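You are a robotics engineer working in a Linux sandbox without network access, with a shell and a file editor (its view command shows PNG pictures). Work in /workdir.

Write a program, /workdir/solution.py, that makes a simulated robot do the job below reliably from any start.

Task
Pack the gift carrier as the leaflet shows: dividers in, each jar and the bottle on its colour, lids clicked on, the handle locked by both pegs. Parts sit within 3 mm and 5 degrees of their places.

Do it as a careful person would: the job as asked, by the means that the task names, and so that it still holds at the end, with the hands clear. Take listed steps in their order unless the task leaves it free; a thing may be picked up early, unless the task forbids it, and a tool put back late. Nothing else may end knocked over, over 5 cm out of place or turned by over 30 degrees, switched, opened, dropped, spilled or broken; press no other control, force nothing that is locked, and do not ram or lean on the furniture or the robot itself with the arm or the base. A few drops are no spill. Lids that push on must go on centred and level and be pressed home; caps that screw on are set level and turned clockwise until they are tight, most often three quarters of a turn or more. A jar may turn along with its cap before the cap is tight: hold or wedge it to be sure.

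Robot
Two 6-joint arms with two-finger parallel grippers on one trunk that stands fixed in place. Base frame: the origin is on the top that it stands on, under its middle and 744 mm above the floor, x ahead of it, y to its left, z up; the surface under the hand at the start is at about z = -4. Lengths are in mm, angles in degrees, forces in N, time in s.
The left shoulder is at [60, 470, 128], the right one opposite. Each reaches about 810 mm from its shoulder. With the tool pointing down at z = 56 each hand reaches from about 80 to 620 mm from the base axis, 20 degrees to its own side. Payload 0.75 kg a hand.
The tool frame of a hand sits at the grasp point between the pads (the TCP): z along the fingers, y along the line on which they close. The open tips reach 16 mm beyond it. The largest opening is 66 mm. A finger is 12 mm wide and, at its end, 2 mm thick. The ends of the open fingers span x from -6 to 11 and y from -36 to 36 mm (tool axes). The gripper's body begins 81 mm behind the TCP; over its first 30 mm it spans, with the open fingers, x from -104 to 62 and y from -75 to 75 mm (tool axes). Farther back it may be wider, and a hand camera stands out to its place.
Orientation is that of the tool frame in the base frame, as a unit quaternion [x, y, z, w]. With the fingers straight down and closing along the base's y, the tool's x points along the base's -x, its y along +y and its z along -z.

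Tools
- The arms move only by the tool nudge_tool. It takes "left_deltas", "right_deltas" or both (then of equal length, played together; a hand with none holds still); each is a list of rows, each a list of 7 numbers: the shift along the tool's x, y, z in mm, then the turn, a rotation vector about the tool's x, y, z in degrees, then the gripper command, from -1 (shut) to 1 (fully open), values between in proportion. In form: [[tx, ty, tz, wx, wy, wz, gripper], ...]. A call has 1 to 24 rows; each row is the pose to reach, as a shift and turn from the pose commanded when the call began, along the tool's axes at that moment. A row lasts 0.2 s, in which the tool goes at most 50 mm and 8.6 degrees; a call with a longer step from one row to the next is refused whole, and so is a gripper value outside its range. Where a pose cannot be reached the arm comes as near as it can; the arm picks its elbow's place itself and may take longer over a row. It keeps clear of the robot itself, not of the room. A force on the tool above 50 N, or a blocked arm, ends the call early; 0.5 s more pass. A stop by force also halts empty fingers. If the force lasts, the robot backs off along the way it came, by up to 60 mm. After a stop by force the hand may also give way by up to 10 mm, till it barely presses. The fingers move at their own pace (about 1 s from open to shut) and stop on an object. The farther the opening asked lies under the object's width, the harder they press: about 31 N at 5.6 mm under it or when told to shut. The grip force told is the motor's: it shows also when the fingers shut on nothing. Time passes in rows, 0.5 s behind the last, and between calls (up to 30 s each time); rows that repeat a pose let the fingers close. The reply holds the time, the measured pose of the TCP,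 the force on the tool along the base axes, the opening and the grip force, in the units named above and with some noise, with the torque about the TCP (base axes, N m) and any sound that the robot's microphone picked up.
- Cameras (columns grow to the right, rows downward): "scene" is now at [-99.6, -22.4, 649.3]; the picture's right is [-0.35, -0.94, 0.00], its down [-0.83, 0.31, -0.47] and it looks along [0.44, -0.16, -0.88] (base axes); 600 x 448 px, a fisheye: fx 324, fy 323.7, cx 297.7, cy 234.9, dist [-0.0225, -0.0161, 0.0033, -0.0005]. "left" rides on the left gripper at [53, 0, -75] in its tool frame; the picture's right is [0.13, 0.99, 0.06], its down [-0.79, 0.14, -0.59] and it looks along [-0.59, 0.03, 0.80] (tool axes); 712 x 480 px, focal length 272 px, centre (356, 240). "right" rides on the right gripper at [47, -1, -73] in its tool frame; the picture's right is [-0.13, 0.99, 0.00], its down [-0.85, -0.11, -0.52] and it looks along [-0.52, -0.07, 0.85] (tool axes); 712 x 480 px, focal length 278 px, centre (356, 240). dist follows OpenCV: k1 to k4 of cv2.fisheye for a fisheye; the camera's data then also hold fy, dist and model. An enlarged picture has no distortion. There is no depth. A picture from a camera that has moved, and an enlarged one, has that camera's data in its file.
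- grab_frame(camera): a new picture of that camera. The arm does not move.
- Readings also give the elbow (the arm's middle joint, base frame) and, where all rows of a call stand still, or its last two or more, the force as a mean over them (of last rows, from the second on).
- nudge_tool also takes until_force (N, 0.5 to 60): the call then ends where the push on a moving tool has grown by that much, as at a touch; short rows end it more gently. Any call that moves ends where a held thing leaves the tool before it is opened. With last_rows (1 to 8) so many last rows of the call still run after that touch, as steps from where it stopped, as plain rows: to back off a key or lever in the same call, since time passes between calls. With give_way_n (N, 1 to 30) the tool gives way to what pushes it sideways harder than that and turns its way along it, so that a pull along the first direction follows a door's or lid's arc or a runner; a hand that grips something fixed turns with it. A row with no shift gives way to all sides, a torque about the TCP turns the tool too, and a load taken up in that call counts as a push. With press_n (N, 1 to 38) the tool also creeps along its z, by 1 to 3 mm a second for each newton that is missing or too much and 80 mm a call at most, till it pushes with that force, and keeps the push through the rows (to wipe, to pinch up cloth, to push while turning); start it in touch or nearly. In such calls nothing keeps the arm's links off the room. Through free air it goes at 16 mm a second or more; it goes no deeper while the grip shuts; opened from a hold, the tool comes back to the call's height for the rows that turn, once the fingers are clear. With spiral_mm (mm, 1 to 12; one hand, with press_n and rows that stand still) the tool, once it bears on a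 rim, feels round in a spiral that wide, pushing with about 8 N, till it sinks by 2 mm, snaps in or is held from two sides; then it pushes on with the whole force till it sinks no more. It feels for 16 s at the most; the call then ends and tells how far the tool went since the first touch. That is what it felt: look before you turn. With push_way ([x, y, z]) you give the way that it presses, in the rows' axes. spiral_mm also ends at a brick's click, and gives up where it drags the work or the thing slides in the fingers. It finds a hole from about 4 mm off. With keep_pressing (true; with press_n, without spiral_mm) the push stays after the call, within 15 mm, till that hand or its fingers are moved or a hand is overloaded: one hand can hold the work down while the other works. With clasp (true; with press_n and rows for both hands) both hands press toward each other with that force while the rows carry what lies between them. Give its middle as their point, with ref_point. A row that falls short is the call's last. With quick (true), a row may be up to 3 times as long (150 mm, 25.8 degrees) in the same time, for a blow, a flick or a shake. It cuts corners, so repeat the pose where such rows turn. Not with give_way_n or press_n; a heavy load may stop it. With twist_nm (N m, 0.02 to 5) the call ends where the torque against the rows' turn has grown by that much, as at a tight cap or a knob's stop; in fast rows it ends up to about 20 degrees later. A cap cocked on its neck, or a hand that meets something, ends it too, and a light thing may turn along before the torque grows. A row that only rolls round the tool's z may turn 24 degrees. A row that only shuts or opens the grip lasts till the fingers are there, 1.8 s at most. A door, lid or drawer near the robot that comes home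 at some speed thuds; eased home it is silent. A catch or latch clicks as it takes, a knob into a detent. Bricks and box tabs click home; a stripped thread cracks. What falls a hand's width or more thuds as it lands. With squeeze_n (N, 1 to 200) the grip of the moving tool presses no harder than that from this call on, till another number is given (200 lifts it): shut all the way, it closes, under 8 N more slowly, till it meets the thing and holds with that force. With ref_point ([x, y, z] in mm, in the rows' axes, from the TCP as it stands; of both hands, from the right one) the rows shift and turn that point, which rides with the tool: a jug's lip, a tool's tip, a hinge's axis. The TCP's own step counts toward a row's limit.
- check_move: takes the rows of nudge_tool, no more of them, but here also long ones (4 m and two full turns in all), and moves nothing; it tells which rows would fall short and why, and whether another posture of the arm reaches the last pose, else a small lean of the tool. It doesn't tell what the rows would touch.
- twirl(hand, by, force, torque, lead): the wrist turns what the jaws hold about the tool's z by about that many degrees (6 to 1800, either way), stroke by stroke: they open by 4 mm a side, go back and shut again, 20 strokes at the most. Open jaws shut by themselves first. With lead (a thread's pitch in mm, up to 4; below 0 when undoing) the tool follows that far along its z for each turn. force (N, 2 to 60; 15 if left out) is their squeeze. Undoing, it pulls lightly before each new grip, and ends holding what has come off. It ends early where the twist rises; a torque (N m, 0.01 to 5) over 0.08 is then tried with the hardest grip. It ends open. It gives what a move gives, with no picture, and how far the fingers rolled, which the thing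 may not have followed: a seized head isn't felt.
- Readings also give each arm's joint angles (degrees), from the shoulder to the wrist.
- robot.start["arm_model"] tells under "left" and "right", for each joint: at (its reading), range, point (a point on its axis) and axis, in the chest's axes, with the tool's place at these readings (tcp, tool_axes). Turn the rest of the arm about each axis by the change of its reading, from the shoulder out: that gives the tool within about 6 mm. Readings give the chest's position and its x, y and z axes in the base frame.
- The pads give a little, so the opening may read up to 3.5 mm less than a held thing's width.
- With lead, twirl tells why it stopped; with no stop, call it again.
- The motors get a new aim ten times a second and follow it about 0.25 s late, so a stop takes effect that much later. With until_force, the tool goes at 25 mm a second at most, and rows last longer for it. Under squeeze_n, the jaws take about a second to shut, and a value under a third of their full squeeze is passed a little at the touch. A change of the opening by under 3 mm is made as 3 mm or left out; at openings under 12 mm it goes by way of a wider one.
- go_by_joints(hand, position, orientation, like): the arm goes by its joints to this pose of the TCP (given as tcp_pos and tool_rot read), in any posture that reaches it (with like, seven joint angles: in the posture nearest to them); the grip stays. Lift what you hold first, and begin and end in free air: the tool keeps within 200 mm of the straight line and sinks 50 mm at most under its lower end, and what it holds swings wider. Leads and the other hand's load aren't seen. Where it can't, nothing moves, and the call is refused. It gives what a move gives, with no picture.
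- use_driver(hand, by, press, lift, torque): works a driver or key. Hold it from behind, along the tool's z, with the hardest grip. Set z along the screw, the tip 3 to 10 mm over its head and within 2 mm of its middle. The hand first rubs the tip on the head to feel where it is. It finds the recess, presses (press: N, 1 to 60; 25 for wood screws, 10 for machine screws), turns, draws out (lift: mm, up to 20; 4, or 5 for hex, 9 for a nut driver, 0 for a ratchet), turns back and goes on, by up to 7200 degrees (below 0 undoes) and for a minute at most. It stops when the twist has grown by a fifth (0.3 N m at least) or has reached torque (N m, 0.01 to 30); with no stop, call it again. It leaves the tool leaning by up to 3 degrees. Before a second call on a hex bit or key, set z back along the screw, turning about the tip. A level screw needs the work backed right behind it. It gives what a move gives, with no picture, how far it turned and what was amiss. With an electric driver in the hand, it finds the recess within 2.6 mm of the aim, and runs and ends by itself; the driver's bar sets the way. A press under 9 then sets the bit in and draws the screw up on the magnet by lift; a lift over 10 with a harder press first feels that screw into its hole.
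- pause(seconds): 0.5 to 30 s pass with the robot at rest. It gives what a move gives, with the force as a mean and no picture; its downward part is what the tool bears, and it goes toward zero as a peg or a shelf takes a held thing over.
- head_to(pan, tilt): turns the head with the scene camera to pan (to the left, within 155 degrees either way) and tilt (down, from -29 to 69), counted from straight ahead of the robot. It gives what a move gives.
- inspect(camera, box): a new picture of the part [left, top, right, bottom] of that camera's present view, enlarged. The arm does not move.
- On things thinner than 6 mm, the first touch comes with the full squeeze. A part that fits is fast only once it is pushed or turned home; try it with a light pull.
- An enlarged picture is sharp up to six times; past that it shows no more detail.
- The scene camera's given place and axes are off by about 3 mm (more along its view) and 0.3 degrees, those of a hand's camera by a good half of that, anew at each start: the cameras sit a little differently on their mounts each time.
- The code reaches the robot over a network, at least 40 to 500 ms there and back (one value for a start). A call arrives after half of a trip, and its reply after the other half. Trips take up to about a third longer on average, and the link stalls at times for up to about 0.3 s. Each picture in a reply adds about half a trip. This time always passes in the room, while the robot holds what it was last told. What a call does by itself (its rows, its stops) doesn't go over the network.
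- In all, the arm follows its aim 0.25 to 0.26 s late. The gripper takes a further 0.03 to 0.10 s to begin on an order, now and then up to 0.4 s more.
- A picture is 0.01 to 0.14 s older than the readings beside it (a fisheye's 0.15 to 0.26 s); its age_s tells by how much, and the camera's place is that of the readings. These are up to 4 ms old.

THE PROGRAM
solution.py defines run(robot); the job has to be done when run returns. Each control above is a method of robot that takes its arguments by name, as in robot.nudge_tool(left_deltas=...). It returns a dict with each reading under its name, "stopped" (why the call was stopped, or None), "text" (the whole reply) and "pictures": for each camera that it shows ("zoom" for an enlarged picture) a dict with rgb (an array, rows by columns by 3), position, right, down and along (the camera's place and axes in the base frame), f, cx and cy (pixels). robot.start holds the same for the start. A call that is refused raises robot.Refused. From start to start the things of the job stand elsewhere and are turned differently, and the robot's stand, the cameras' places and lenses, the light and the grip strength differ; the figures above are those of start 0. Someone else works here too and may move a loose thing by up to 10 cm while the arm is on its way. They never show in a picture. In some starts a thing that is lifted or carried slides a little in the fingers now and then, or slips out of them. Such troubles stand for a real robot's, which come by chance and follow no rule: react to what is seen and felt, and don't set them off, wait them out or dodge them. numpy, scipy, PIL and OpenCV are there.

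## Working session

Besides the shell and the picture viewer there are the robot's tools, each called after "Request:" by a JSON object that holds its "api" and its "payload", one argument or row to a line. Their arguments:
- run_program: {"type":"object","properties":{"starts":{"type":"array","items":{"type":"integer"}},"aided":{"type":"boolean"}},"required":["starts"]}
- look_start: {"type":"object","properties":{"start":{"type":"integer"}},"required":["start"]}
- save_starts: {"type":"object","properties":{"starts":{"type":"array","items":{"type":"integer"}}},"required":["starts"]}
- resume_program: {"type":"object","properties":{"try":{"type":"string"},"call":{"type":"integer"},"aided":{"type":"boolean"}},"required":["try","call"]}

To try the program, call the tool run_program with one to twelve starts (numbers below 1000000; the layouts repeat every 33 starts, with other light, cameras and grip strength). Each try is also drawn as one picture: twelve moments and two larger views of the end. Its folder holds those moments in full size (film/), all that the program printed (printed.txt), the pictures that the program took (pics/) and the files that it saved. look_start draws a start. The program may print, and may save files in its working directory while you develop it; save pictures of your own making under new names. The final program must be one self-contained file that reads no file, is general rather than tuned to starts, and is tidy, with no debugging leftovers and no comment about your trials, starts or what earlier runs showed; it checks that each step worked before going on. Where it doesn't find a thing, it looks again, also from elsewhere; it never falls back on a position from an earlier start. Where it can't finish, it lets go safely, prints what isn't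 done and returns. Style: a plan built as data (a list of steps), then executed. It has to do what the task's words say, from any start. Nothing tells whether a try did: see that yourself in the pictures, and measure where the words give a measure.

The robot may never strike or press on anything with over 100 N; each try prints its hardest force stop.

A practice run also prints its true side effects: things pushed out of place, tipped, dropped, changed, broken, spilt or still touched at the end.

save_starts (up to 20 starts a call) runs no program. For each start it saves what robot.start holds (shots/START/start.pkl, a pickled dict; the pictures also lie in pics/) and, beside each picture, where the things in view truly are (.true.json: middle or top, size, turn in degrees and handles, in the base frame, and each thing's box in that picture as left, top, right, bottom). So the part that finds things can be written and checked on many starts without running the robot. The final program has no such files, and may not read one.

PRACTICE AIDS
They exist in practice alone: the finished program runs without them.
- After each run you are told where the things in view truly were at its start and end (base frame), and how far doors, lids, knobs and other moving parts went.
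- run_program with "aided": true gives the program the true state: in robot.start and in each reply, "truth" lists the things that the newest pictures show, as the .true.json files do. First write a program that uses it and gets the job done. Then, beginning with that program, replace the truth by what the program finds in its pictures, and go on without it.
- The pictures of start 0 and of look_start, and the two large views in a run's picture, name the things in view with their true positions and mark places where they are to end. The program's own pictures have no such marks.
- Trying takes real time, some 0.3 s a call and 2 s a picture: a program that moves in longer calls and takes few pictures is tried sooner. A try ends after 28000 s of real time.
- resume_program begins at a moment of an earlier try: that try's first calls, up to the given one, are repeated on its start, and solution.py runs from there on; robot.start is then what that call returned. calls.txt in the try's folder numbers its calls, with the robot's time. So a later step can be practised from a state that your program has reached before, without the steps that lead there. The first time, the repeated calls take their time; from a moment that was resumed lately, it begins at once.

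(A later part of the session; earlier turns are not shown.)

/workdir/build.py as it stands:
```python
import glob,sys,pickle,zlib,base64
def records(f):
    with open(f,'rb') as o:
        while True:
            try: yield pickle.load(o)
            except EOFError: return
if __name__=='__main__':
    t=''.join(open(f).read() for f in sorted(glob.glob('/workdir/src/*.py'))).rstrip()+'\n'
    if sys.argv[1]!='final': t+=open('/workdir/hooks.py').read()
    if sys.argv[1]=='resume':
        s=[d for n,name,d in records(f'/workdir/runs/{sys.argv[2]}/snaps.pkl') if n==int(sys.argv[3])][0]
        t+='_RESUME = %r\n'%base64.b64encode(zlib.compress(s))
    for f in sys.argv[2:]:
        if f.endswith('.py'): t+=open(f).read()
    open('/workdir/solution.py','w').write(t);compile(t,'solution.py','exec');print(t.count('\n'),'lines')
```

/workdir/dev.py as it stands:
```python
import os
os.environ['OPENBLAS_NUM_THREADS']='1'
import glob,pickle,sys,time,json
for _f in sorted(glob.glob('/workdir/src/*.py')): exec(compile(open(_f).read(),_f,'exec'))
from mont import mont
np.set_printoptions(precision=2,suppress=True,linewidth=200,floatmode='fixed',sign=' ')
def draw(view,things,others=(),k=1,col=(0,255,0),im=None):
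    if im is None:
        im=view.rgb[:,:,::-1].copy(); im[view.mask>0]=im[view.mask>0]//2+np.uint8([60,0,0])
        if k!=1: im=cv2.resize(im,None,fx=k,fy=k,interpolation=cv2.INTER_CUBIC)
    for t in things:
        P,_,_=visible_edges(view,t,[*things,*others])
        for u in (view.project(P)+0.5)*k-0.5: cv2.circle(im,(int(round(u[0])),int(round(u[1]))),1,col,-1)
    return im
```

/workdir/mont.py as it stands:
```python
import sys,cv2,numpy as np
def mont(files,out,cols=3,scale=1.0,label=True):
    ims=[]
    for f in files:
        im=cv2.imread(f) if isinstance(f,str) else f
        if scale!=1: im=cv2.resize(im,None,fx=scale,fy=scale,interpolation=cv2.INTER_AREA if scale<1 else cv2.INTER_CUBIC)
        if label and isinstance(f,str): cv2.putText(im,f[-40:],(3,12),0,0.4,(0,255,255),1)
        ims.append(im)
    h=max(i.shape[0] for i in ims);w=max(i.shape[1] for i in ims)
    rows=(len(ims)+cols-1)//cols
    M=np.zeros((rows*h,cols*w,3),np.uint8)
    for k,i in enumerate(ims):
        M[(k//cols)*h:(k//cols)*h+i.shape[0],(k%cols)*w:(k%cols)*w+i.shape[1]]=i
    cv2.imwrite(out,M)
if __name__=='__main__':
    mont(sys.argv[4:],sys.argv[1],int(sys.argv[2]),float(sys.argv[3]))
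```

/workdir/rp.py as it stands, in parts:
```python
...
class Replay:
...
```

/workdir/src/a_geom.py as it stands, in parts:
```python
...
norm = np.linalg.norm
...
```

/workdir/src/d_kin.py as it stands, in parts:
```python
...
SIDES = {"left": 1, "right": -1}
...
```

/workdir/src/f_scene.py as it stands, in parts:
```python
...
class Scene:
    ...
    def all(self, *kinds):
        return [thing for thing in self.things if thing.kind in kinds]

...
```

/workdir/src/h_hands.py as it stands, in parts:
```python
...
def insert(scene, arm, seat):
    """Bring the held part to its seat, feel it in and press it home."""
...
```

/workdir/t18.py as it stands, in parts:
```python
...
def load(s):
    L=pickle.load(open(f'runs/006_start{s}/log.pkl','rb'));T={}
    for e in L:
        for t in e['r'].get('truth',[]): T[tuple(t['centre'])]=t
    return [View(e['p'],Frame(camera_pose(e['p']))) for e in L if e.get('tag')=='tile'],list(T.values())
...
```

View /workdir/start0/pics/000_scene.png

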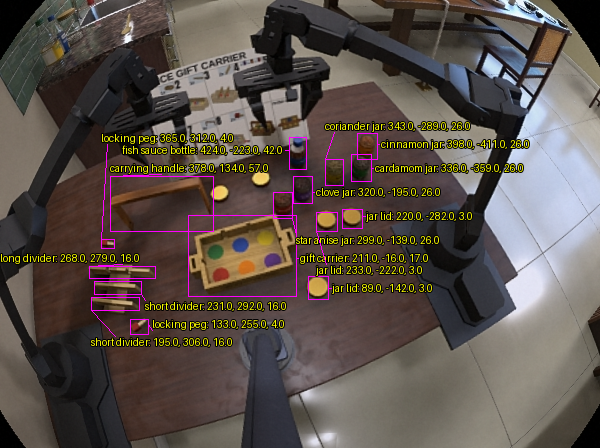

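```bash
cd /workdir && ls runs/012_start4 runs/012_start4/film tmp pics | head -100; cat lg.py tr.py rp.py ed.py off.py t21.py
```

```text
pics:

runs/012_start4:
calls.txt
film
film.png
log.txt
pics
printed.txt
replies.pkl
snaps.pkl
solution.py

runs/012_start4/film:
00_0s.png
01_45s.png
02_88s.png
03_127s.png
04_158s.png
05_205s.png
06_269s.png
07_334s.png
08_419s.png
09_517s.png
10_677s.png
11_826s.png

tmp:
close.pkl
d_kin_old.py
kin.pkl
looks_011_start1.pkl
looks_011_start4.pkl
m.png
m2.png
m_bottle.png
m_handle.png
m_jar.png
m_lid.png
o.txt
o1.txt
o2.txt
res.pkl
scene1.pkl
scene10.pkl
scene11.pkl
scene12.pkl
scene13.pkl
scene2.pkl
scene3.pkl
scene4.pkl
scene5.pkl
scene6.pkl
scene8.pkl
scene9.pkl
import sys,re
# lg.py run from to [exclude-regex] [width]
r=sys.argv[1];a=int(sys.argv[2]);b=int(sys.argv[3]);ex=sys.argv[4] if len(sys.argv)>4 else 'zzzz';w=int(sys.argv[5]) if len(sys.argv)>5 else 200
for l in open(f'runs/{r}/log.txt'):
    m=re.match(r' *(\d+) +(\d+) +(.*)',l)
    if not m or not a<=int(m[1])<=b or 'joints allow' in l or re.search(ex,m[3]): continue
    t=re.sub(r' +',' ',m[3]).replace('[ ','[').replace(', ',',')
    if t.startswith(('mv','rel')): t=re.sub(r'-?\d+\.\d\d',lambda x:'%.1f'%float(x[0]),t)
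    t=re.sub(r'(?<![\d.])-?0\.0+(?!\d)','0',t);t=re.sub(r'(?<![\d])0\.','.',t)
    print(m[1],t[:w])
# truth of packed parts in the carrier frame (scale-normalised), aided runs
from rp import *
def truths(R):
    T={}
    for n in sorted(R.R):
        tr=R.R[n][2].get('truth')
        if tr and (R.R[n][2]['pictures']): yield n,tr
def relto(c,t,k):
    p=rz(-c['yaw'])@(np.array(t['centre'])-c['centre']);p[2]+=22*k;return p
if __name__=='__main__':
  for run in sys.argv[1:]:
    R=Replay(run);last=None;print(run);fin={}
    for n,tr in truths(R):
        c=[t for t in tr if t['name']=='gift carrier']
        if not c: continue
        c=c[0];k=c['size'][0]/238;now=(*c['centre'][:2],c['yaw'])
        if now!=last: print(n,[int(x) for x in now],end='; ');last=now
        for t in tr:
            p=relto(c,t,k)
            if abs(p[0])<140 and abs(p[1])<60: fin[t['name'][:9],round(p[0]/30/k),round(p[1]/30/k)]=(p/k).round(1).tolist(),t['tilt'],(np.array(t['size'])/k).round(1).tolist()
    print()
    for a,b in sorted(fin.items()):
        if a[0][:4] in('lock','carr','jar '): print('  ',a[0],*b)
from dev import *
from build import records
exec(compile(open('/workdir/hooks.py').read(),'hooks.py','exec'),sys.modules['dev'].__dict__)
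from dev import *
import dev
S=dev._S;S.save=False;S.out='/dev/null'
class Diverged(Exception): pass
class Replay:
    Refused=RuntimeError
    def __init__(s,run):
        s.run=run;s.R={n:(name,k,r) for n,name,k,r in records(f'runs/{run}/replies.pkl')}
        f=f"shots/{run.split('start')[1]}/start.pkl"
        s.start=s.R[0][2] if 0 in s.R else pickle.load(open(f,'rb')) if os.path.exists(f) else None
        s.snaps=list(records(f'runs/{run}/snaps.pkl')) if os.path.exists(f'runs/{run}/snaps.pkl') else []
        ns=[n for n in s.R if n and s.R[n][2]['pictures']];fs=sorted((f for f in glob.glob(f'runs/{run}/pics/*.png') if '/000_' not in f),key=lambda f:int(f.split('/')[-1].split('_')[0]))
        if len(ns)!=len(fs): print('pics',len(ns),len(fs))
        s.files=dict(zip(ns[::-1],fs[::-1]))
        s.rob=dev._Rob(s)
    def reply(s,n):
        name,k,r=s.R[n];r=dict(r);r['pictures']={c:dict(p,n=n,rgb=cv2.imread(s.files[n])[:,:,::-1].copy()) for c,p in r['pictures'].items()};return r
    def pic(s,n): return list(s.reply(n)['pictures'].values())[0]
    def __getattr__(s,name):
        def call(**k):
            if S.n+1 not in s.R or s.R[S.n+1][0]!=name: raise Diverged(name)
            return s.reply(S.n+1)
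        return call
    def state(s,n,name):
        d=[d for m,x,d in s.snaps if m==n and x==name][0];a,k,st=dev._load(d,s.rob);S.n=n;S.scene=a[0];S.state=st;return a
    def each(s,name):
        for m,x,d in s.snaps:
            if x==name: yield m,s.state(m,name)
VIEWS=[]
dev._patch(View,'__init__',None,lambda s,*a:(VIEWS.append(s),VIEWS.__delitem__(slice(0,-12))))
def crop(view,things,k=2,pad=25,others=None,gamma=.7):
    im=draw(view,things,S.scene.things if others is None else others,k)
    uv=view.project(apply(things[0].W,things[0].shape.points));a=np.clip(uv.min(0)-pad,0,view.size-40)*k;b=np.clip(uv.max(0)+pad,40,view.size)*k
    im=im[int(a[1]):int(b[1]),int(a[0]):int(b[0])];return np.ascontiguousarray((255*(im/255)**gamma).astype(np.uint8))
def fitw(im,w=460,h=400):
    k=min(w/im.shape[1],h/im.shape[0]);return cv2.resize(im,None,fx=k,fy=k,interpolation=cv2.INTER_AREA if k<1 else cv2.INTER_CUBIC)
def sub(f,a,b):
    f='/workdir/src/'+f if not f.startswith('/') else f
    t=open(f).read();assert t.count(a)==1,(f,a[:60],t.count(a));open(f,'w').write(t.replace(a,b))
def cut(f,a,b,new):
    """replace from marker a up to (not including) marker b (None: end of file)"""
    f='/workdir/src/'+f if not f.startswith('/') else f
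    t=open(f).read();assert t.count(a)==1,(f,a,t.count(a));i=t.index(a);j=len(t) if b is None else t.index(b,i+1)
    open(f,'w').write(t[:i]+new+t[j:])
# offline harness: fake robot that serves the recorded survey
from dev import *
class Fake:
    def __init__(s,n,run='006'):
        s.L=pickle.load(open(f'runs/{run}_start{n}/log.pkl','rb'));s.start=pickle.load(open(f'shots/{n}/start.pkl','rb'))
        s.tiles=itertools.cycle([e['p'] for e in s.L if e.get('tag')=='tile']);s.truth=s.L[0]['r']['truth']
    def head_to(s,**k): pass
    def go_by_joints(s,**k): return s.L[1]['r']
    def grab_frame(s,camera): return dict(pictures=dict(scene=[e['p'] for e in s.L if e.get('tag')=='fish'][0]))
    def inspect(s,camera,box): return dict(pictures=dict(zoom=next(s.tiles)))
def build(n):
    r=Fake(n);arms=[Arm(r,s) for s in SIDES]
    for a in arms: a.go_home_by_joints()
    sc=Scene(r,arms);V=sc.overview();sc.level=r.truth[0]['foot_top_z'][0];sc.find_carrier(V);sc.update(V);sc.find_rack(V)
    return r,sc,V
if __name__=='__main__':
  for n in map(int,sys.argv[1:]):
    t=time.time();r,sc,V=build(n)
    miss=[x['name'] for x in r.truth if min(norm(th.T[:2,3]-x['centre'][:2]) for th in sc.things if th.kind!='rack')>12]
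    print(n,'%.0fs k %.3f/%.3f'%(time.time()-t,sc.scale,r.truth[0]['size'][0]/238),[len(sc.all(k)) for k in ['leaflet','rack',*KINDS]],miss,sc.white,[t.T[:2,3] for t in sc.all('leaflet')],flush=True)
    sc.robot=None
    for a in sc.arms: a.robot=None
    pickle.dump(([(t.kind,t.T,t.hue) for t in sc.things],sc.scale,sc.level),open(f'tmp/scene{n}.pkl','wb'))
from off import *
def load_scene(n):
    r=Fake(n);arms=[Arm(r,s) for s in SIDES]
    for a in arms: a.go_home_by_joints()
    sc=Scene(r,arms);th,sc.scale,sc.level=pickle.load(open(f'tmp/scene{n}.pkl','rb'))
    sc.things=[]
    for k,T,h in th:
        t=sc.new(k,T) if k not in('stand','leaflet') else Thing(k,SHAPES[k].scaled(1 if k=='stand' else sc.scale**.36),T)
        t.hue=h;sc.things.append(t)
    sc.carrier=sc.all('carrier')[0]
    return sc
def seats(sc):
    k=sc.scale;S=[]
    S.append((sc.all('long divider')[0],shift(z=10*k)))
    for t,x in zip(sc.all('short divider'),(-30,30)): S.append((t,pose(rz(90),(x*k,0,10*k))))
    cells=CELLS
    for t,c in zip(sc.all('jar')+sc.all('bottle'),cells): S.append((t,shift(c[0]*k,c[1]*k,10*k)))
    for t,c in zip(sc.all('lid'),cells): S.append((t,shift(c[0]*k,c[1]*k,59*k)))
    S.append((sc.all('handle')[0],shift(z=8.3*k)))
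    for t,s in zip(sc.all('peg'),(-1,1)): S.append((t,pose(rz(90+90*s),(116.5*s*k,0,20.6*k))))
    return S
if __name__=='__main__':
  for n in map(int,sys.argv[1:]):
    sc=load_scene(n);o=[];t0=time.time()
    for th,S in seats(sc):
        seat=sc.carrier.W@S;txt=th.kind[:2]+':'
        for hop in range(3):
            t=time.time()
            try: c,place=plan_carry(sc,th,seat)
            except Setback as e: txt+='FAIL';break
            a=c.arm;tilt=lean(c.taken@pose(rx(180)))
            txt+='%s%.0f/t%.0f'%(a.side[0].upper(),c.cost,tilt)
            try:
                A=shift(z=45)@th.W@c.taken;r1=route(sc,a,A);a.stand_at(th.W@c.taken);th.attach(a.pads);a.held=th;a.opening=a.gap=PARTS[th.kind].width;a.stand_at(A)
                B=(seat if place is None else place)@c.left
                out=seat[:3,:3]@PARTS[th.kind].out*(PARTS[th.kind].depth+12) if place is None else 20*EZ
                r2=route(sc,a,shift(*out)@B);txt+='(%d,%d)'%(len(r1),len(r2))
            except Setback as e: txt+='NOWAY'
            th.parent=None;a.held=None;th.T=seat if place is None else place;a.stand_at(a.home)
            if place is None: break
            txt+='>'
        th.T=S;th.parent=sc.carrier;o.append(txt)
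    print(n,'%.0fs'%(time.time()-t0),'yaw %.0f'%heading(sc.carrier.T),' '.join(o),flush=True)
```

View /workdir/runs/013_start4/film.png

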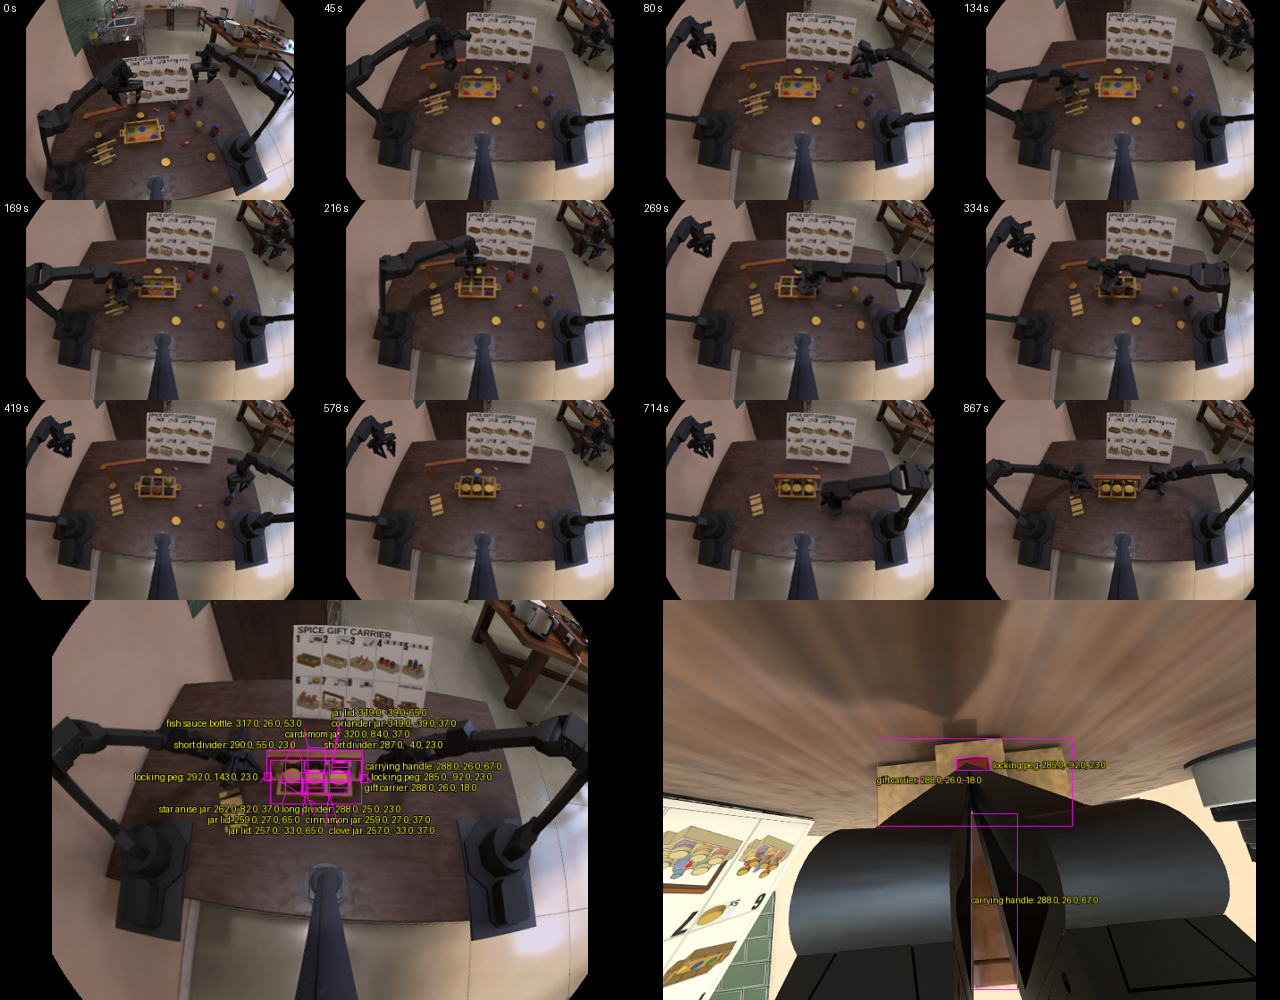

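```bash
cd /workdir && python3 lg.py 012_start4 395 470 'zzzz' 170; python3 -c "
import json
for t in json.load(open('shots/4/pics/000_scene.true.json')): print(t)
" 2>&1 | head -30 | cut -c1-330
```

```text
395 mv 3 [294.7 26.7 170.9] miss [.5 -.2 -2.3] [.1 0 .1] gap 23.2
396 mv 1 [294.7 26.7 170.9] miss [1.1 -.2 .4] [.1 0 0] gap 23.2
397 mv 1 [294.7 26.7 170.9] miss [.6 .1 -2.0] [-.1 -.1 0] gap 23.2
398 mv 1 [294.7 26.7 170.9] miss [-.1 .4 .4] [.1 0 0] gap 23.2
399 mv 5 [294.7 26.6 161.9] miss [.2 -.2 -1.3] [-.1 0 .1] gap 23.2
399 >watch left
401 fit [401] carrier .86/273 | carrier[-.1 .1 0 0 0 0]
401 fit [400,401] handle .72/228 | pads[0 0 .1 .3 0 0]
401 fit [400,401] handle .73/228 carrier .84/343 | pads[-.2 0 .1 0 0 0] carrier[0 0 0 0 0 0] tool[.1 .3 .3 .2 .1 0]
401 rel [-.5 .7 27.9 .7 .2 0] pads [.2 .2 .8 -.2 -.6 -.2] fix [.2 1.3 .6 .3 .1 -.1]
402 mv 10 [294.6 26.7 132.1] miss [.7 .1 .7] [-.1 .2 .2] gap 23.2
403 mv 2 [294.6 26.7 131.1] miss [.7 .1 -.7] [0 .2 0] gap 23.2 push [0 0 -4.0]
403 >let_go left carrier@[295,29,-6]
404 mv 2 [295.4 26.8 130.4] miss [-.2 .3 .3] [.1 .2 0] gap 23.2
405 fingers 31.0 31.2
406 mv 5 [295.2 26.5 159.1] miss [.8 .1 -1.1] [.1 .1 0] gap 31.2
406 >measure left handle@[295,29,1]
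408 fit [407,408] handle .75/205 carrier .84/323 | handle[-.5 2.7 -1.4 2.1 .3 -.4] carrier[0 0 0 0 0 0] tool[0 .8 -.1 .3 .1 -.1]
408 MEASURED handle [.06 3.17 -2.76 2.53 .27 -.38]
408 >perform peg 1
408 >take right peg@[197,-187,-5] cost 10.4 tilt 24 seat q[73,21,109,-13,74,154]
409 mv 24 [330.0 440.0 280.0] miss [1.6 .4 -2.0] [-.2 .5 .1] gap 31.2
411 mv 26 [194.4 -174.6 42.3] miss [.1 -1.9 -.7] [0 -.1 .1] gap 27.7
411 >locate right peg@[197,-187,-5]
412 fit [412] peg .82/78 | peg[.6 -.1 .4 0 0 -.5] tool[0 0 .3 -.1 0 0]
412 fit [412] peg .82/78 | peg[0 .1 0 0 0 0] tool[0 0 0 -.1 0 0]
413 mv 2 [194.6 -175.2 32.7] miss [-.5 -1.1 -1.3] [-.1 -.1 .3] gap 27.7
414 mv 3 [194.6 -175.2 16.2] miss [.5 .8 1.2] [0 0 .1] gap 27.7
415 mv 1 [194.6 -175.2 16.2] miss [.3 .4 .9] [0 -.1 -.1] gap 27.7
416 fingers 0 14.8
417 mv 6 [195.0 -174.8 46.4] miss [0 1.3 .1] [.1 -.1 .1] gap 14.8
417 >insert right
419 mv 32 [291.0 -132.7 36.5] miss [-.1 1.5 .8] [.1 0 -.1] gap 14.8
419 >watch right
421 fit [421] carrier .85/248 | carrier[.1 0 0 0 0 0]
421 fit [420,421] peg .78/91 | pads[-.6 -.1 .9 .2 -2.1 0]
421 fit [420,421] peg .80/93 carrier .84/266 | pads[-.1 .1 .3 -.1 .1 0] carrier[0 0 0 0 0 0] tool[.2 -.5 .1 0 0 0]
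421 rel [-28.8 -.2 .1 0 -2.2 -.2] pads [-.7 .1 1.2 .2 -2.0 .1] fix [.2 -.5 .1 0 0 0]
422 mv 2 [291.3 -126.3 37.4] miss [.4 .3 -.1] [0 .1 0] gap 14.8
423 mv 5 [291.5 -117.3 37.4] miss [-.3 -.2 0] [.1 .1 0] gap 14.8
423 >watch right
425 fit [425] carrier .85/248 | carrier[-.1 .1 0 0 0 0]
425 fit [424,425] peg .81/65 | pads[0 .1 -.1 -.1 -.8 -.1]
425 fit [424,425] peg .80/66 carrier .84/258 | pads[0 0 -.2 0 -.9 0] carrier[0 0 0 0 0 0] tool[.2 .3 .1 0 0 0]
425 rel [-15.8 .6 .4 .2 -1.8 .1] pads [-.7 .1 .9 .1 -3.7 0] fix [.5 -.2 .2 0 0 0]
426 mv 6 [291.8 -101.5 37.1] miss [.1 -3.7 .4] [-.5 0 -.1] gap 14.8
427 mv 2 [291.8 -100.5 37.1] miss [-3.1 3.1 .8] [.9 .7 -.5] gap 14.8 push [.1 4.0 0]
427 >let_go right carrier@[295,28,-6]
428 mv 2 [288.8 -97.4 38.0] miss [-.1 0 -.2] [-.1 -.2 .1] gap 14.8
429 fingers 23.0 22.8
430 mv 5 [288.3 -98.0 63.9] miss [.3 -.9 -.8] [-.2 -.2 .2] gap 22.8
430 >measure right peg@[289,-84,16]
432 fit [431,432] peg .83/60 carrier .39/281 | peg[-.3 -2.7 -1.2 -.9 .9 -.3] carrier[-.8 1.0 0 0 0 -.9] tool[-.7 .7 .3 -.1 -.1 0]
432 MEASURED peg [3.96 .72 -.36 -.39 .18 -.66]
432 >perform peg 2
432 >take right peg@[447,-73,-5] cost 17.5 tilt 12 [150.0,-90.0] q[45,42,69,3,61,-21]
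433 mv 24 [452.6 -63.2 42.2] miss [1.5 .2 .7] [-.1 0 -.2] gap 27.7
433 >locate right peg@[447,-73,-5]
434 fit [434] peg .81/88 | peg[1.6 -.4 1.7 0 0 -.5] tool[0 0 1.7 0 .2 0]
434 fit [434] peg .81/88 | peg[.3 0 .3 0 0 .1] tool[0 0 .3 0 .2 0]
435 mv 2 [451.4 -64.8 34.2] miss [-1.1 0 .1] [.2 .1 0] gap 27.7
436 mv 3 [451.4 -64.8 17.0] miss [-.7 -.1 .3] [-.1 .1 .3] gap 27.7
437 fingers 0 14.8
438 mv 5 [450.4 -65.0 46.1] miss [.1 -.2 .5] [-.1 -.1 .1] gap 14.8
438 >set_down right
440 mv 39 [150.0 -79.3 29.3] miss [1.5 -.6 -.2] [-.1 -.2 -.2] gap 14.8
440 >watch right
442 fit [441,442] peg .82/82 | pads[-.2 -.4 .9 .8 5.0 1.0]
442 fit [441,442] peg .81/83 | pads[0 -.1 0 0 0 .3]
442 rel [1.2 1.7 15.1 .6 -5.1 -1.6] pads [-.2 -.4 .9 .8 4.9 1.2] fix [0 0 0 0 0 0]
443 mv 9 [149.7 -80.8 12.1] miss [-.9 3.5 5.8] [.7 -.2 0] gap 14.8
443 >let_go right
444 mv 2 [148.7 -77.4 17.9] miss [-.1 .4 0] [.3 0 -.1] gap 14.8
445 fingers 23.0 22.8
446 mv 5 [148.3 -77.2 45.4] miss [-.8 .4 -1.0] [-.1 .1 .1] gap 22.8
446 >locate right peg@[150,-90,-5]
447 fit [447] peg .76/87 | peg[-3.8 -1.1 1.7 0 0 .8] tool[.1 0 1.5 0 .2 0]
447 fit [447] peg .76/86 | peg[.2 0 .1 0 0 0] tool[0 0 .2 0 .2 0]
447 >take left peg@[149,-86,-3] cost 8.8 tilt 24 seat q[-80,32,88,-7,37,14]
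449 mv 31 [330.0 -500.0 280.0] miss [2.8 1.5 -2.5] [.2 .2 .3] gap 22.8
451 mv 42 [148.7 -73.3 44.2] miss [0 -2.6 2.6] [-.5 -.1 0] gap 28.1
451 >locate left peg@[149,-86,-3]
452 fit [452] peg .83/76 | peg[-3.5 0 -.3 0 0 .2] tool[0 0 -.1 0 -.1 0]
452 fit [452] peg .83/76 | peg[0 0 0 0 0 0] tool[0 0 0 0 0 0]
453 mv 3 [148.6 -69.8 33.9] miss [-.8 .1 -.6] [.1 .2 .2] gap 28.1
454 mv 3 [148.6 -69.8 17.4] miss [1.1 1.5 .7] [0 .1 .2] gap 28.1
455 mv 1 [148.6 -69.8 17.4] miss [1.4 1.9 -1.4] [.2 0 .1] gap 28.1
456 mv 1 [148.6 -69.8 17.4] miss [-.1 -.1 1.0] [.1 .1 -.3] gap 28.1
457 fingers 0 14.8
458 mv 5 [148.8 -71.0 48.8] miss [-.1 -.5 -2.3] [.3 0 -.3] gap 14.8
458 >insert left
460 mv 35 [300.4 187.3 37.4] miss [-.8 -1.3 .6] [.1 -.2 -.3] gap 14.8
460 >watch left
462 fit [462] carrier .86/247 | carrier[5.7 .3 0 0 0 -.1]
462 fit [461,462] peg .86/80 | pads[-1.0 -.1 1.5 .3 .2 .1]
462 fit [461,462] peg .84/81 carrier .86/262 | pads[-.1 .1 0 -.2 -.3 -.3] carrier[0 0 0 0 0 0] tool[.4 -.1 .3 0 0 0]
462 rel [-22.9 -.4 -.9 0 -.1 -.1] pads [-1.0 0 1.5 .1 -.1 -.2] fix [.4 -.1 .3 0 0 0]
463 mv 1 [300.4 187.6 38.4] miss [-.2 .8 -1.3] [.3 .3 .1] gap 14.8
464 mv 1 [300.4 187.6 38.4] miss [-.4 .9 -1.3] [.3 .3 .1] gap 14.8
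465 mv 1 [300.4 187.6 38.4] miss [.8 -.3 -1.1] [-.1 -.1 .2] gap 14.8
466 mv 1 [300.4 187.6 38.4] miss [-.7 .7 -.8] [.1 .3 0] gap 14.8
467 mv 5 [300.0 178.6 38.4] miss [.5 1.7 .1] [-.1 .1 -.1] gap 14.8
467 >watch left
469 fit [469] carrier .86/247 | carrier[.1 -.2 0 0 0 0]
469 fit [468,469] peg .81/67 | pads[0 0 -.1 -.1 -.7 -.1]
469 fit [468,469] peg .85/66 carrier .86/257 | pads[0 -.1 .1 0 .4 0] carrier[0 0 0 0 0 0] tool[0 .3 0 0 0 0]
469 rel [-16.5 .6 -.4 0 -.5 .1] pads [-1.1 -.1 1.5 -.1 -.5 -.3] fix [.4 .3 .3 0 .1 0]
470 mv 6 [299.6 163.2 38.5] miss [-.6 2.8 .1] [-.4 .1 .2] gap 14.8
time_s
things
```

```bash
cd /workdir && cat > t30.py <<'EOF'
# when did loose things move while not held?
from rp import *
for run in sys.argv[1:]:
    R=Replay(run);last={};print(run)
    tcp={}
    for n in sorted(R.R):
        r=R.R[n][2]
        for s in SIDES:
            if s+'_tcp_pos' in r: tcp[s]=np.array(r[s+'_tcp_pos'])
        if not(r.get('truth') and r['pictures']): continue
        for t in r['truth']:
            c=np.array(t['centre']);L=last.setdefault(t['name'],[])
            if n<60:
                if all(norm(c-p)>5 for p in L): L.append(c)
            elif all(norm(c-p)>8 for p in L):
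                L.append(c);d=min(norm(c-p) for p in tcp.values())
                if d>45 and t['foot_top_z'][0]<3: print('  ',n,t['name'],c,'hand dist %.0f'%d,t['tilt'])
EOF
python3 t30.py 011_start1 011_start4 012_start1 012_start3 012_start4 012_start9; for r in 011_start1 011_start4 012_start1 012_start3 012_start4 012_start9; do echo $r; grep -B3 SETBACK runs/$r/log.txt | grep -v " fit\| mv" | cut -c1-120; grep -c snap runs/$r/log.txt; done; grep -h "MEASURED \(jar\|bottle\)" runs/012*/log.txt | awk '{printf "%s %s %s | ", $(NF-5),$(NF-4),$(NF-3)}'
```

```text
011_start1
011_start4
   138 clove jar [ 390.00 -323.00   27.00] hand dist 92 0
012_start1
   388 carrying handle [ 298.00  100.00   63.00] hand dist 95 0
   431 locking peg [ 148.00   86.00    1.00] hand dist 48 0
012_start3
012_start4
012_start9
   369 jar lid [ 111.00 -283.00    1.00] hand dist 98 0
   427 carrying handle [ 272.00   30.00   65.00] hand dist 95 0
011_start1
 157   323    TEXT right joints allow a turn about the tool's z of: [150.0, -190.0]
 157   323    SETBACK the jar does not go home
0
011_start4
 137   253    >locate right jar@[453, -359, -5]
 138   253     SETBACK the jar is not where it was seen
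0
012_start1
5
012_start3
5
012_start4
5
012_start9
 368   539    >locate right lid@[167, -345, -8]
 369   539     SETBACK the lid is not where it was seen
5
1.60 -1.80 2.70 | 1.23 -0.11 2.40 | 2.47 0.59 2.79 | 0.76 -1.24 2.98 | [-2.56 -3.93 2.66 | 0.82 -0.96 0.66 | 0.25 -0.46 1.62 | 0.91 -0.65 2.07 | [-1.14 0.45 0.11 | 2.35 0.40 1.59 | 3.81 0.23 3.06 | 1.19 0.73 1.03 | 2.16 -0.98 3.24 | 0.40 -0.51 2.61 | [-1.57 0.37 1.75 | 0.15 -0.63 2.35 | [-0.56 -0.23 1.67 | 2.05 -2.75 -0.88 | 1.09 -1.11 2.67 | [-0.75 0.77 -0.67 | 2.43 -1.70 2.92 | [-1.92 1.08 -0.84 | 1.62 -0.35 2.34 | [-0.93 0.59 0.42 | 
```

```bash
cd /workdir && cat dev.py | head -60; python3 - <<'EOF'
import sys;sys.path.insert(0,'/workdir')
from build import records
for n,name,k,r in records('/workdir/runs/012_start4/replies.pkl'):
    if 'snap' in r['text']:
        print([a for a in r if a not in('truth',)], r.get('heard'), [l for l in r['text'].split('\n') if 'snap' in l]);break
EOF
grep -h TEXT runs/01[12]*/log.txt | grep -v "joints allow" | sed 's/.*TEXT//' | sed 's/[0-9.-]\+/#/g' | sort | uniq -c | sort -rn | head; python3 lg.py 012_start4 268 300 'fit' 150
```

```text
import os
os.environ['OPENBLAS_NUM_THREADS']='1'
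import glob,pickle,sys,time,json
for _f in sorted(glob.glob('/workdir/src/*.py')): exec(compile(open(_f).read(),_f,'exec'))
from mont import mont
np.set_printoptions(precision=2,suppress=True,linewidth=200,floatmode='fixed',sign=' ')
def draw(view,things,others=(),k=1,col=(0,255,0),im=None):
    if im is None:
        im=view.rgb[:,:,::-1].copy(); im[view.mask>0]=im[view.mask>0]//2+np.uint8([60,0,0])
        if k!=1: im=cv2.resize(im,None,fx=k,fy=k,interpolation=cv2.INTER_CUBIC)
    for t in things:
        P,_,_=visible_edges(view,t,[*things,*others])
        for u in (view.project(P)+0.5)*k-0.5: cv2.circle(im,(int(round(u[0])),int(round(u[1]))),1,col,-1)
    return im
['stopped', 'text', 't', 'left_tcp_pos', 'left_tool_rot', 'left_force', 'left_moment', 'left_finger_gap', 'left_grip_force', 'left_joint angles', 'left_elbow', 'right_tcp_pos', 'right_tool_rot', 'right_force', 'right_moment', 'right_finger_gap', 'right_grip_force', 'right_joint angles', 'right_elbow', "right joints allow a turn about the tool's z of", 'chest position', 'chest axes', 'head pan, tilt', 'heard', 'pictures'] snap ['heard: snap']
     20  heard: snap
268 fingers 0 43.3
269 mv 6 [116.6 -61.7 45.0] miss [-1.9 1.1 -.4] [-.1 .1 .3] gap 43.3
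269 >insert right
270 mv 14 [265.9 -25.0 100.0] miss [-1.2 .7 .6] [-.1 .1 .2] gap 43.3
270 >watch right
272 rel [1.5 .9 23.5 .2 .4 .2] pads [-.3 .1 -.5 .1 .3 0] fix [-.3 .2 .3 0 0 0]
273 mv 3 [265.6 -25.6 92.5] miss [-.7 2.1 1.3] [-.1 .1 .1] gap 43.3
274 mv 1 [265.6 -25.6 92.5] miss [-1.2 1.1 -1.2] [-.1 .1 .1] gap 43.3
275 mv 1 [265.6 -25.6 92.5] miss [-.5 .6 -.5] [0 0 .2] gap 43.3
276 mv 1 [265.6 -25.6 92.5] miss [.4 -.7 -.2] [0 0 0] gap 43.3
277 mv 5 [265.6 -25.7 83.5] miss [-.1 -.7 0] [.2 -.3 -.2] gap 43.3
277 >watch right
279 rel [-.5 -.1 7.0 -.1 .1 -.1] pads [-.2 .1 -.6 .2 .6 0] fix [-.8 0 .3 .1 0 0]
280 mv 3 [265.7 -25.9 76.4] miss [0 0 1.1] [-.2 -.1 -.2] gap 43.3
281 TEXT heard: snap
281 mv 9 [265.7 -25.9 75.4] miss [.4 -.5 .4] [.3 .2 0] gap 43.3 push [.2 -.1 -36.0]
281 >let_go right jar@[264,-29,8]
282 mv 2 [266.1 -26.4 75.8] miss [-.6 -.3 .4] [-.1 .1 0] gap 43.3
283 fingers 52.0 52.4
284 mv 5 [265.4 -26.9 103.7] miss [.3 .5 1.4] [0 0 -.1] gap 52.4
284 >measure right lid@[264,-29,57]
286 MEASURED lid [-.92 .45 -.14 .59 .23 0]
286 >perform lid 2
286 >take left lid@[473,389,-5] cost 5.9 tilt 0 seat q[-12,23,100,0,57,3]
288 mv 29 [330.0 -500.0 280.0] miss [.4 0 -1.8] [.2 .2 0] gap 52.4
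289 mv 18 [475.5 388.6 41.8] miss [-.1 .6 .9] [-.1 -.1 .1] gap 56.6
289 >locate left lid@[473,389,-5]
291 mv 2 [475.4 388.8 32.0] miss [1.1 -.4 -.6] [-.1 -.1 .1] gap 56.6
292 mv 3 [475.4 388.8 15.0] miss [-.2 .1 .7] [-.1 -.1 .1] gap 56.6
293 fingers 0 42.9
294 mv 5 [475.2 388.9 44.4] miss [.3 .2 -1.1] [0 .1 -.1] gap 42.9
294 >insert left
296 mv 34 [267.1 27.9 98.7] miss [.6 -.9 .8] [.2 -.1 .1] gap 42.9
296 >watch left
298 rel [-.5 -.9 23.7 .3 -.3 .1] pads [-.2 0 -.5 .2 .6 0] fix [.3 -.2 .2 -.1 -.1 0]
299 mv 3 [266.4 27.9 91.3] miss [.4 .8 .3] [.3 .2 0] gap 42.9
300 mv 1 [266.4 27.9 91.3] miss [.4 .8 .2] [.3 .2 0] gap 42.9
```

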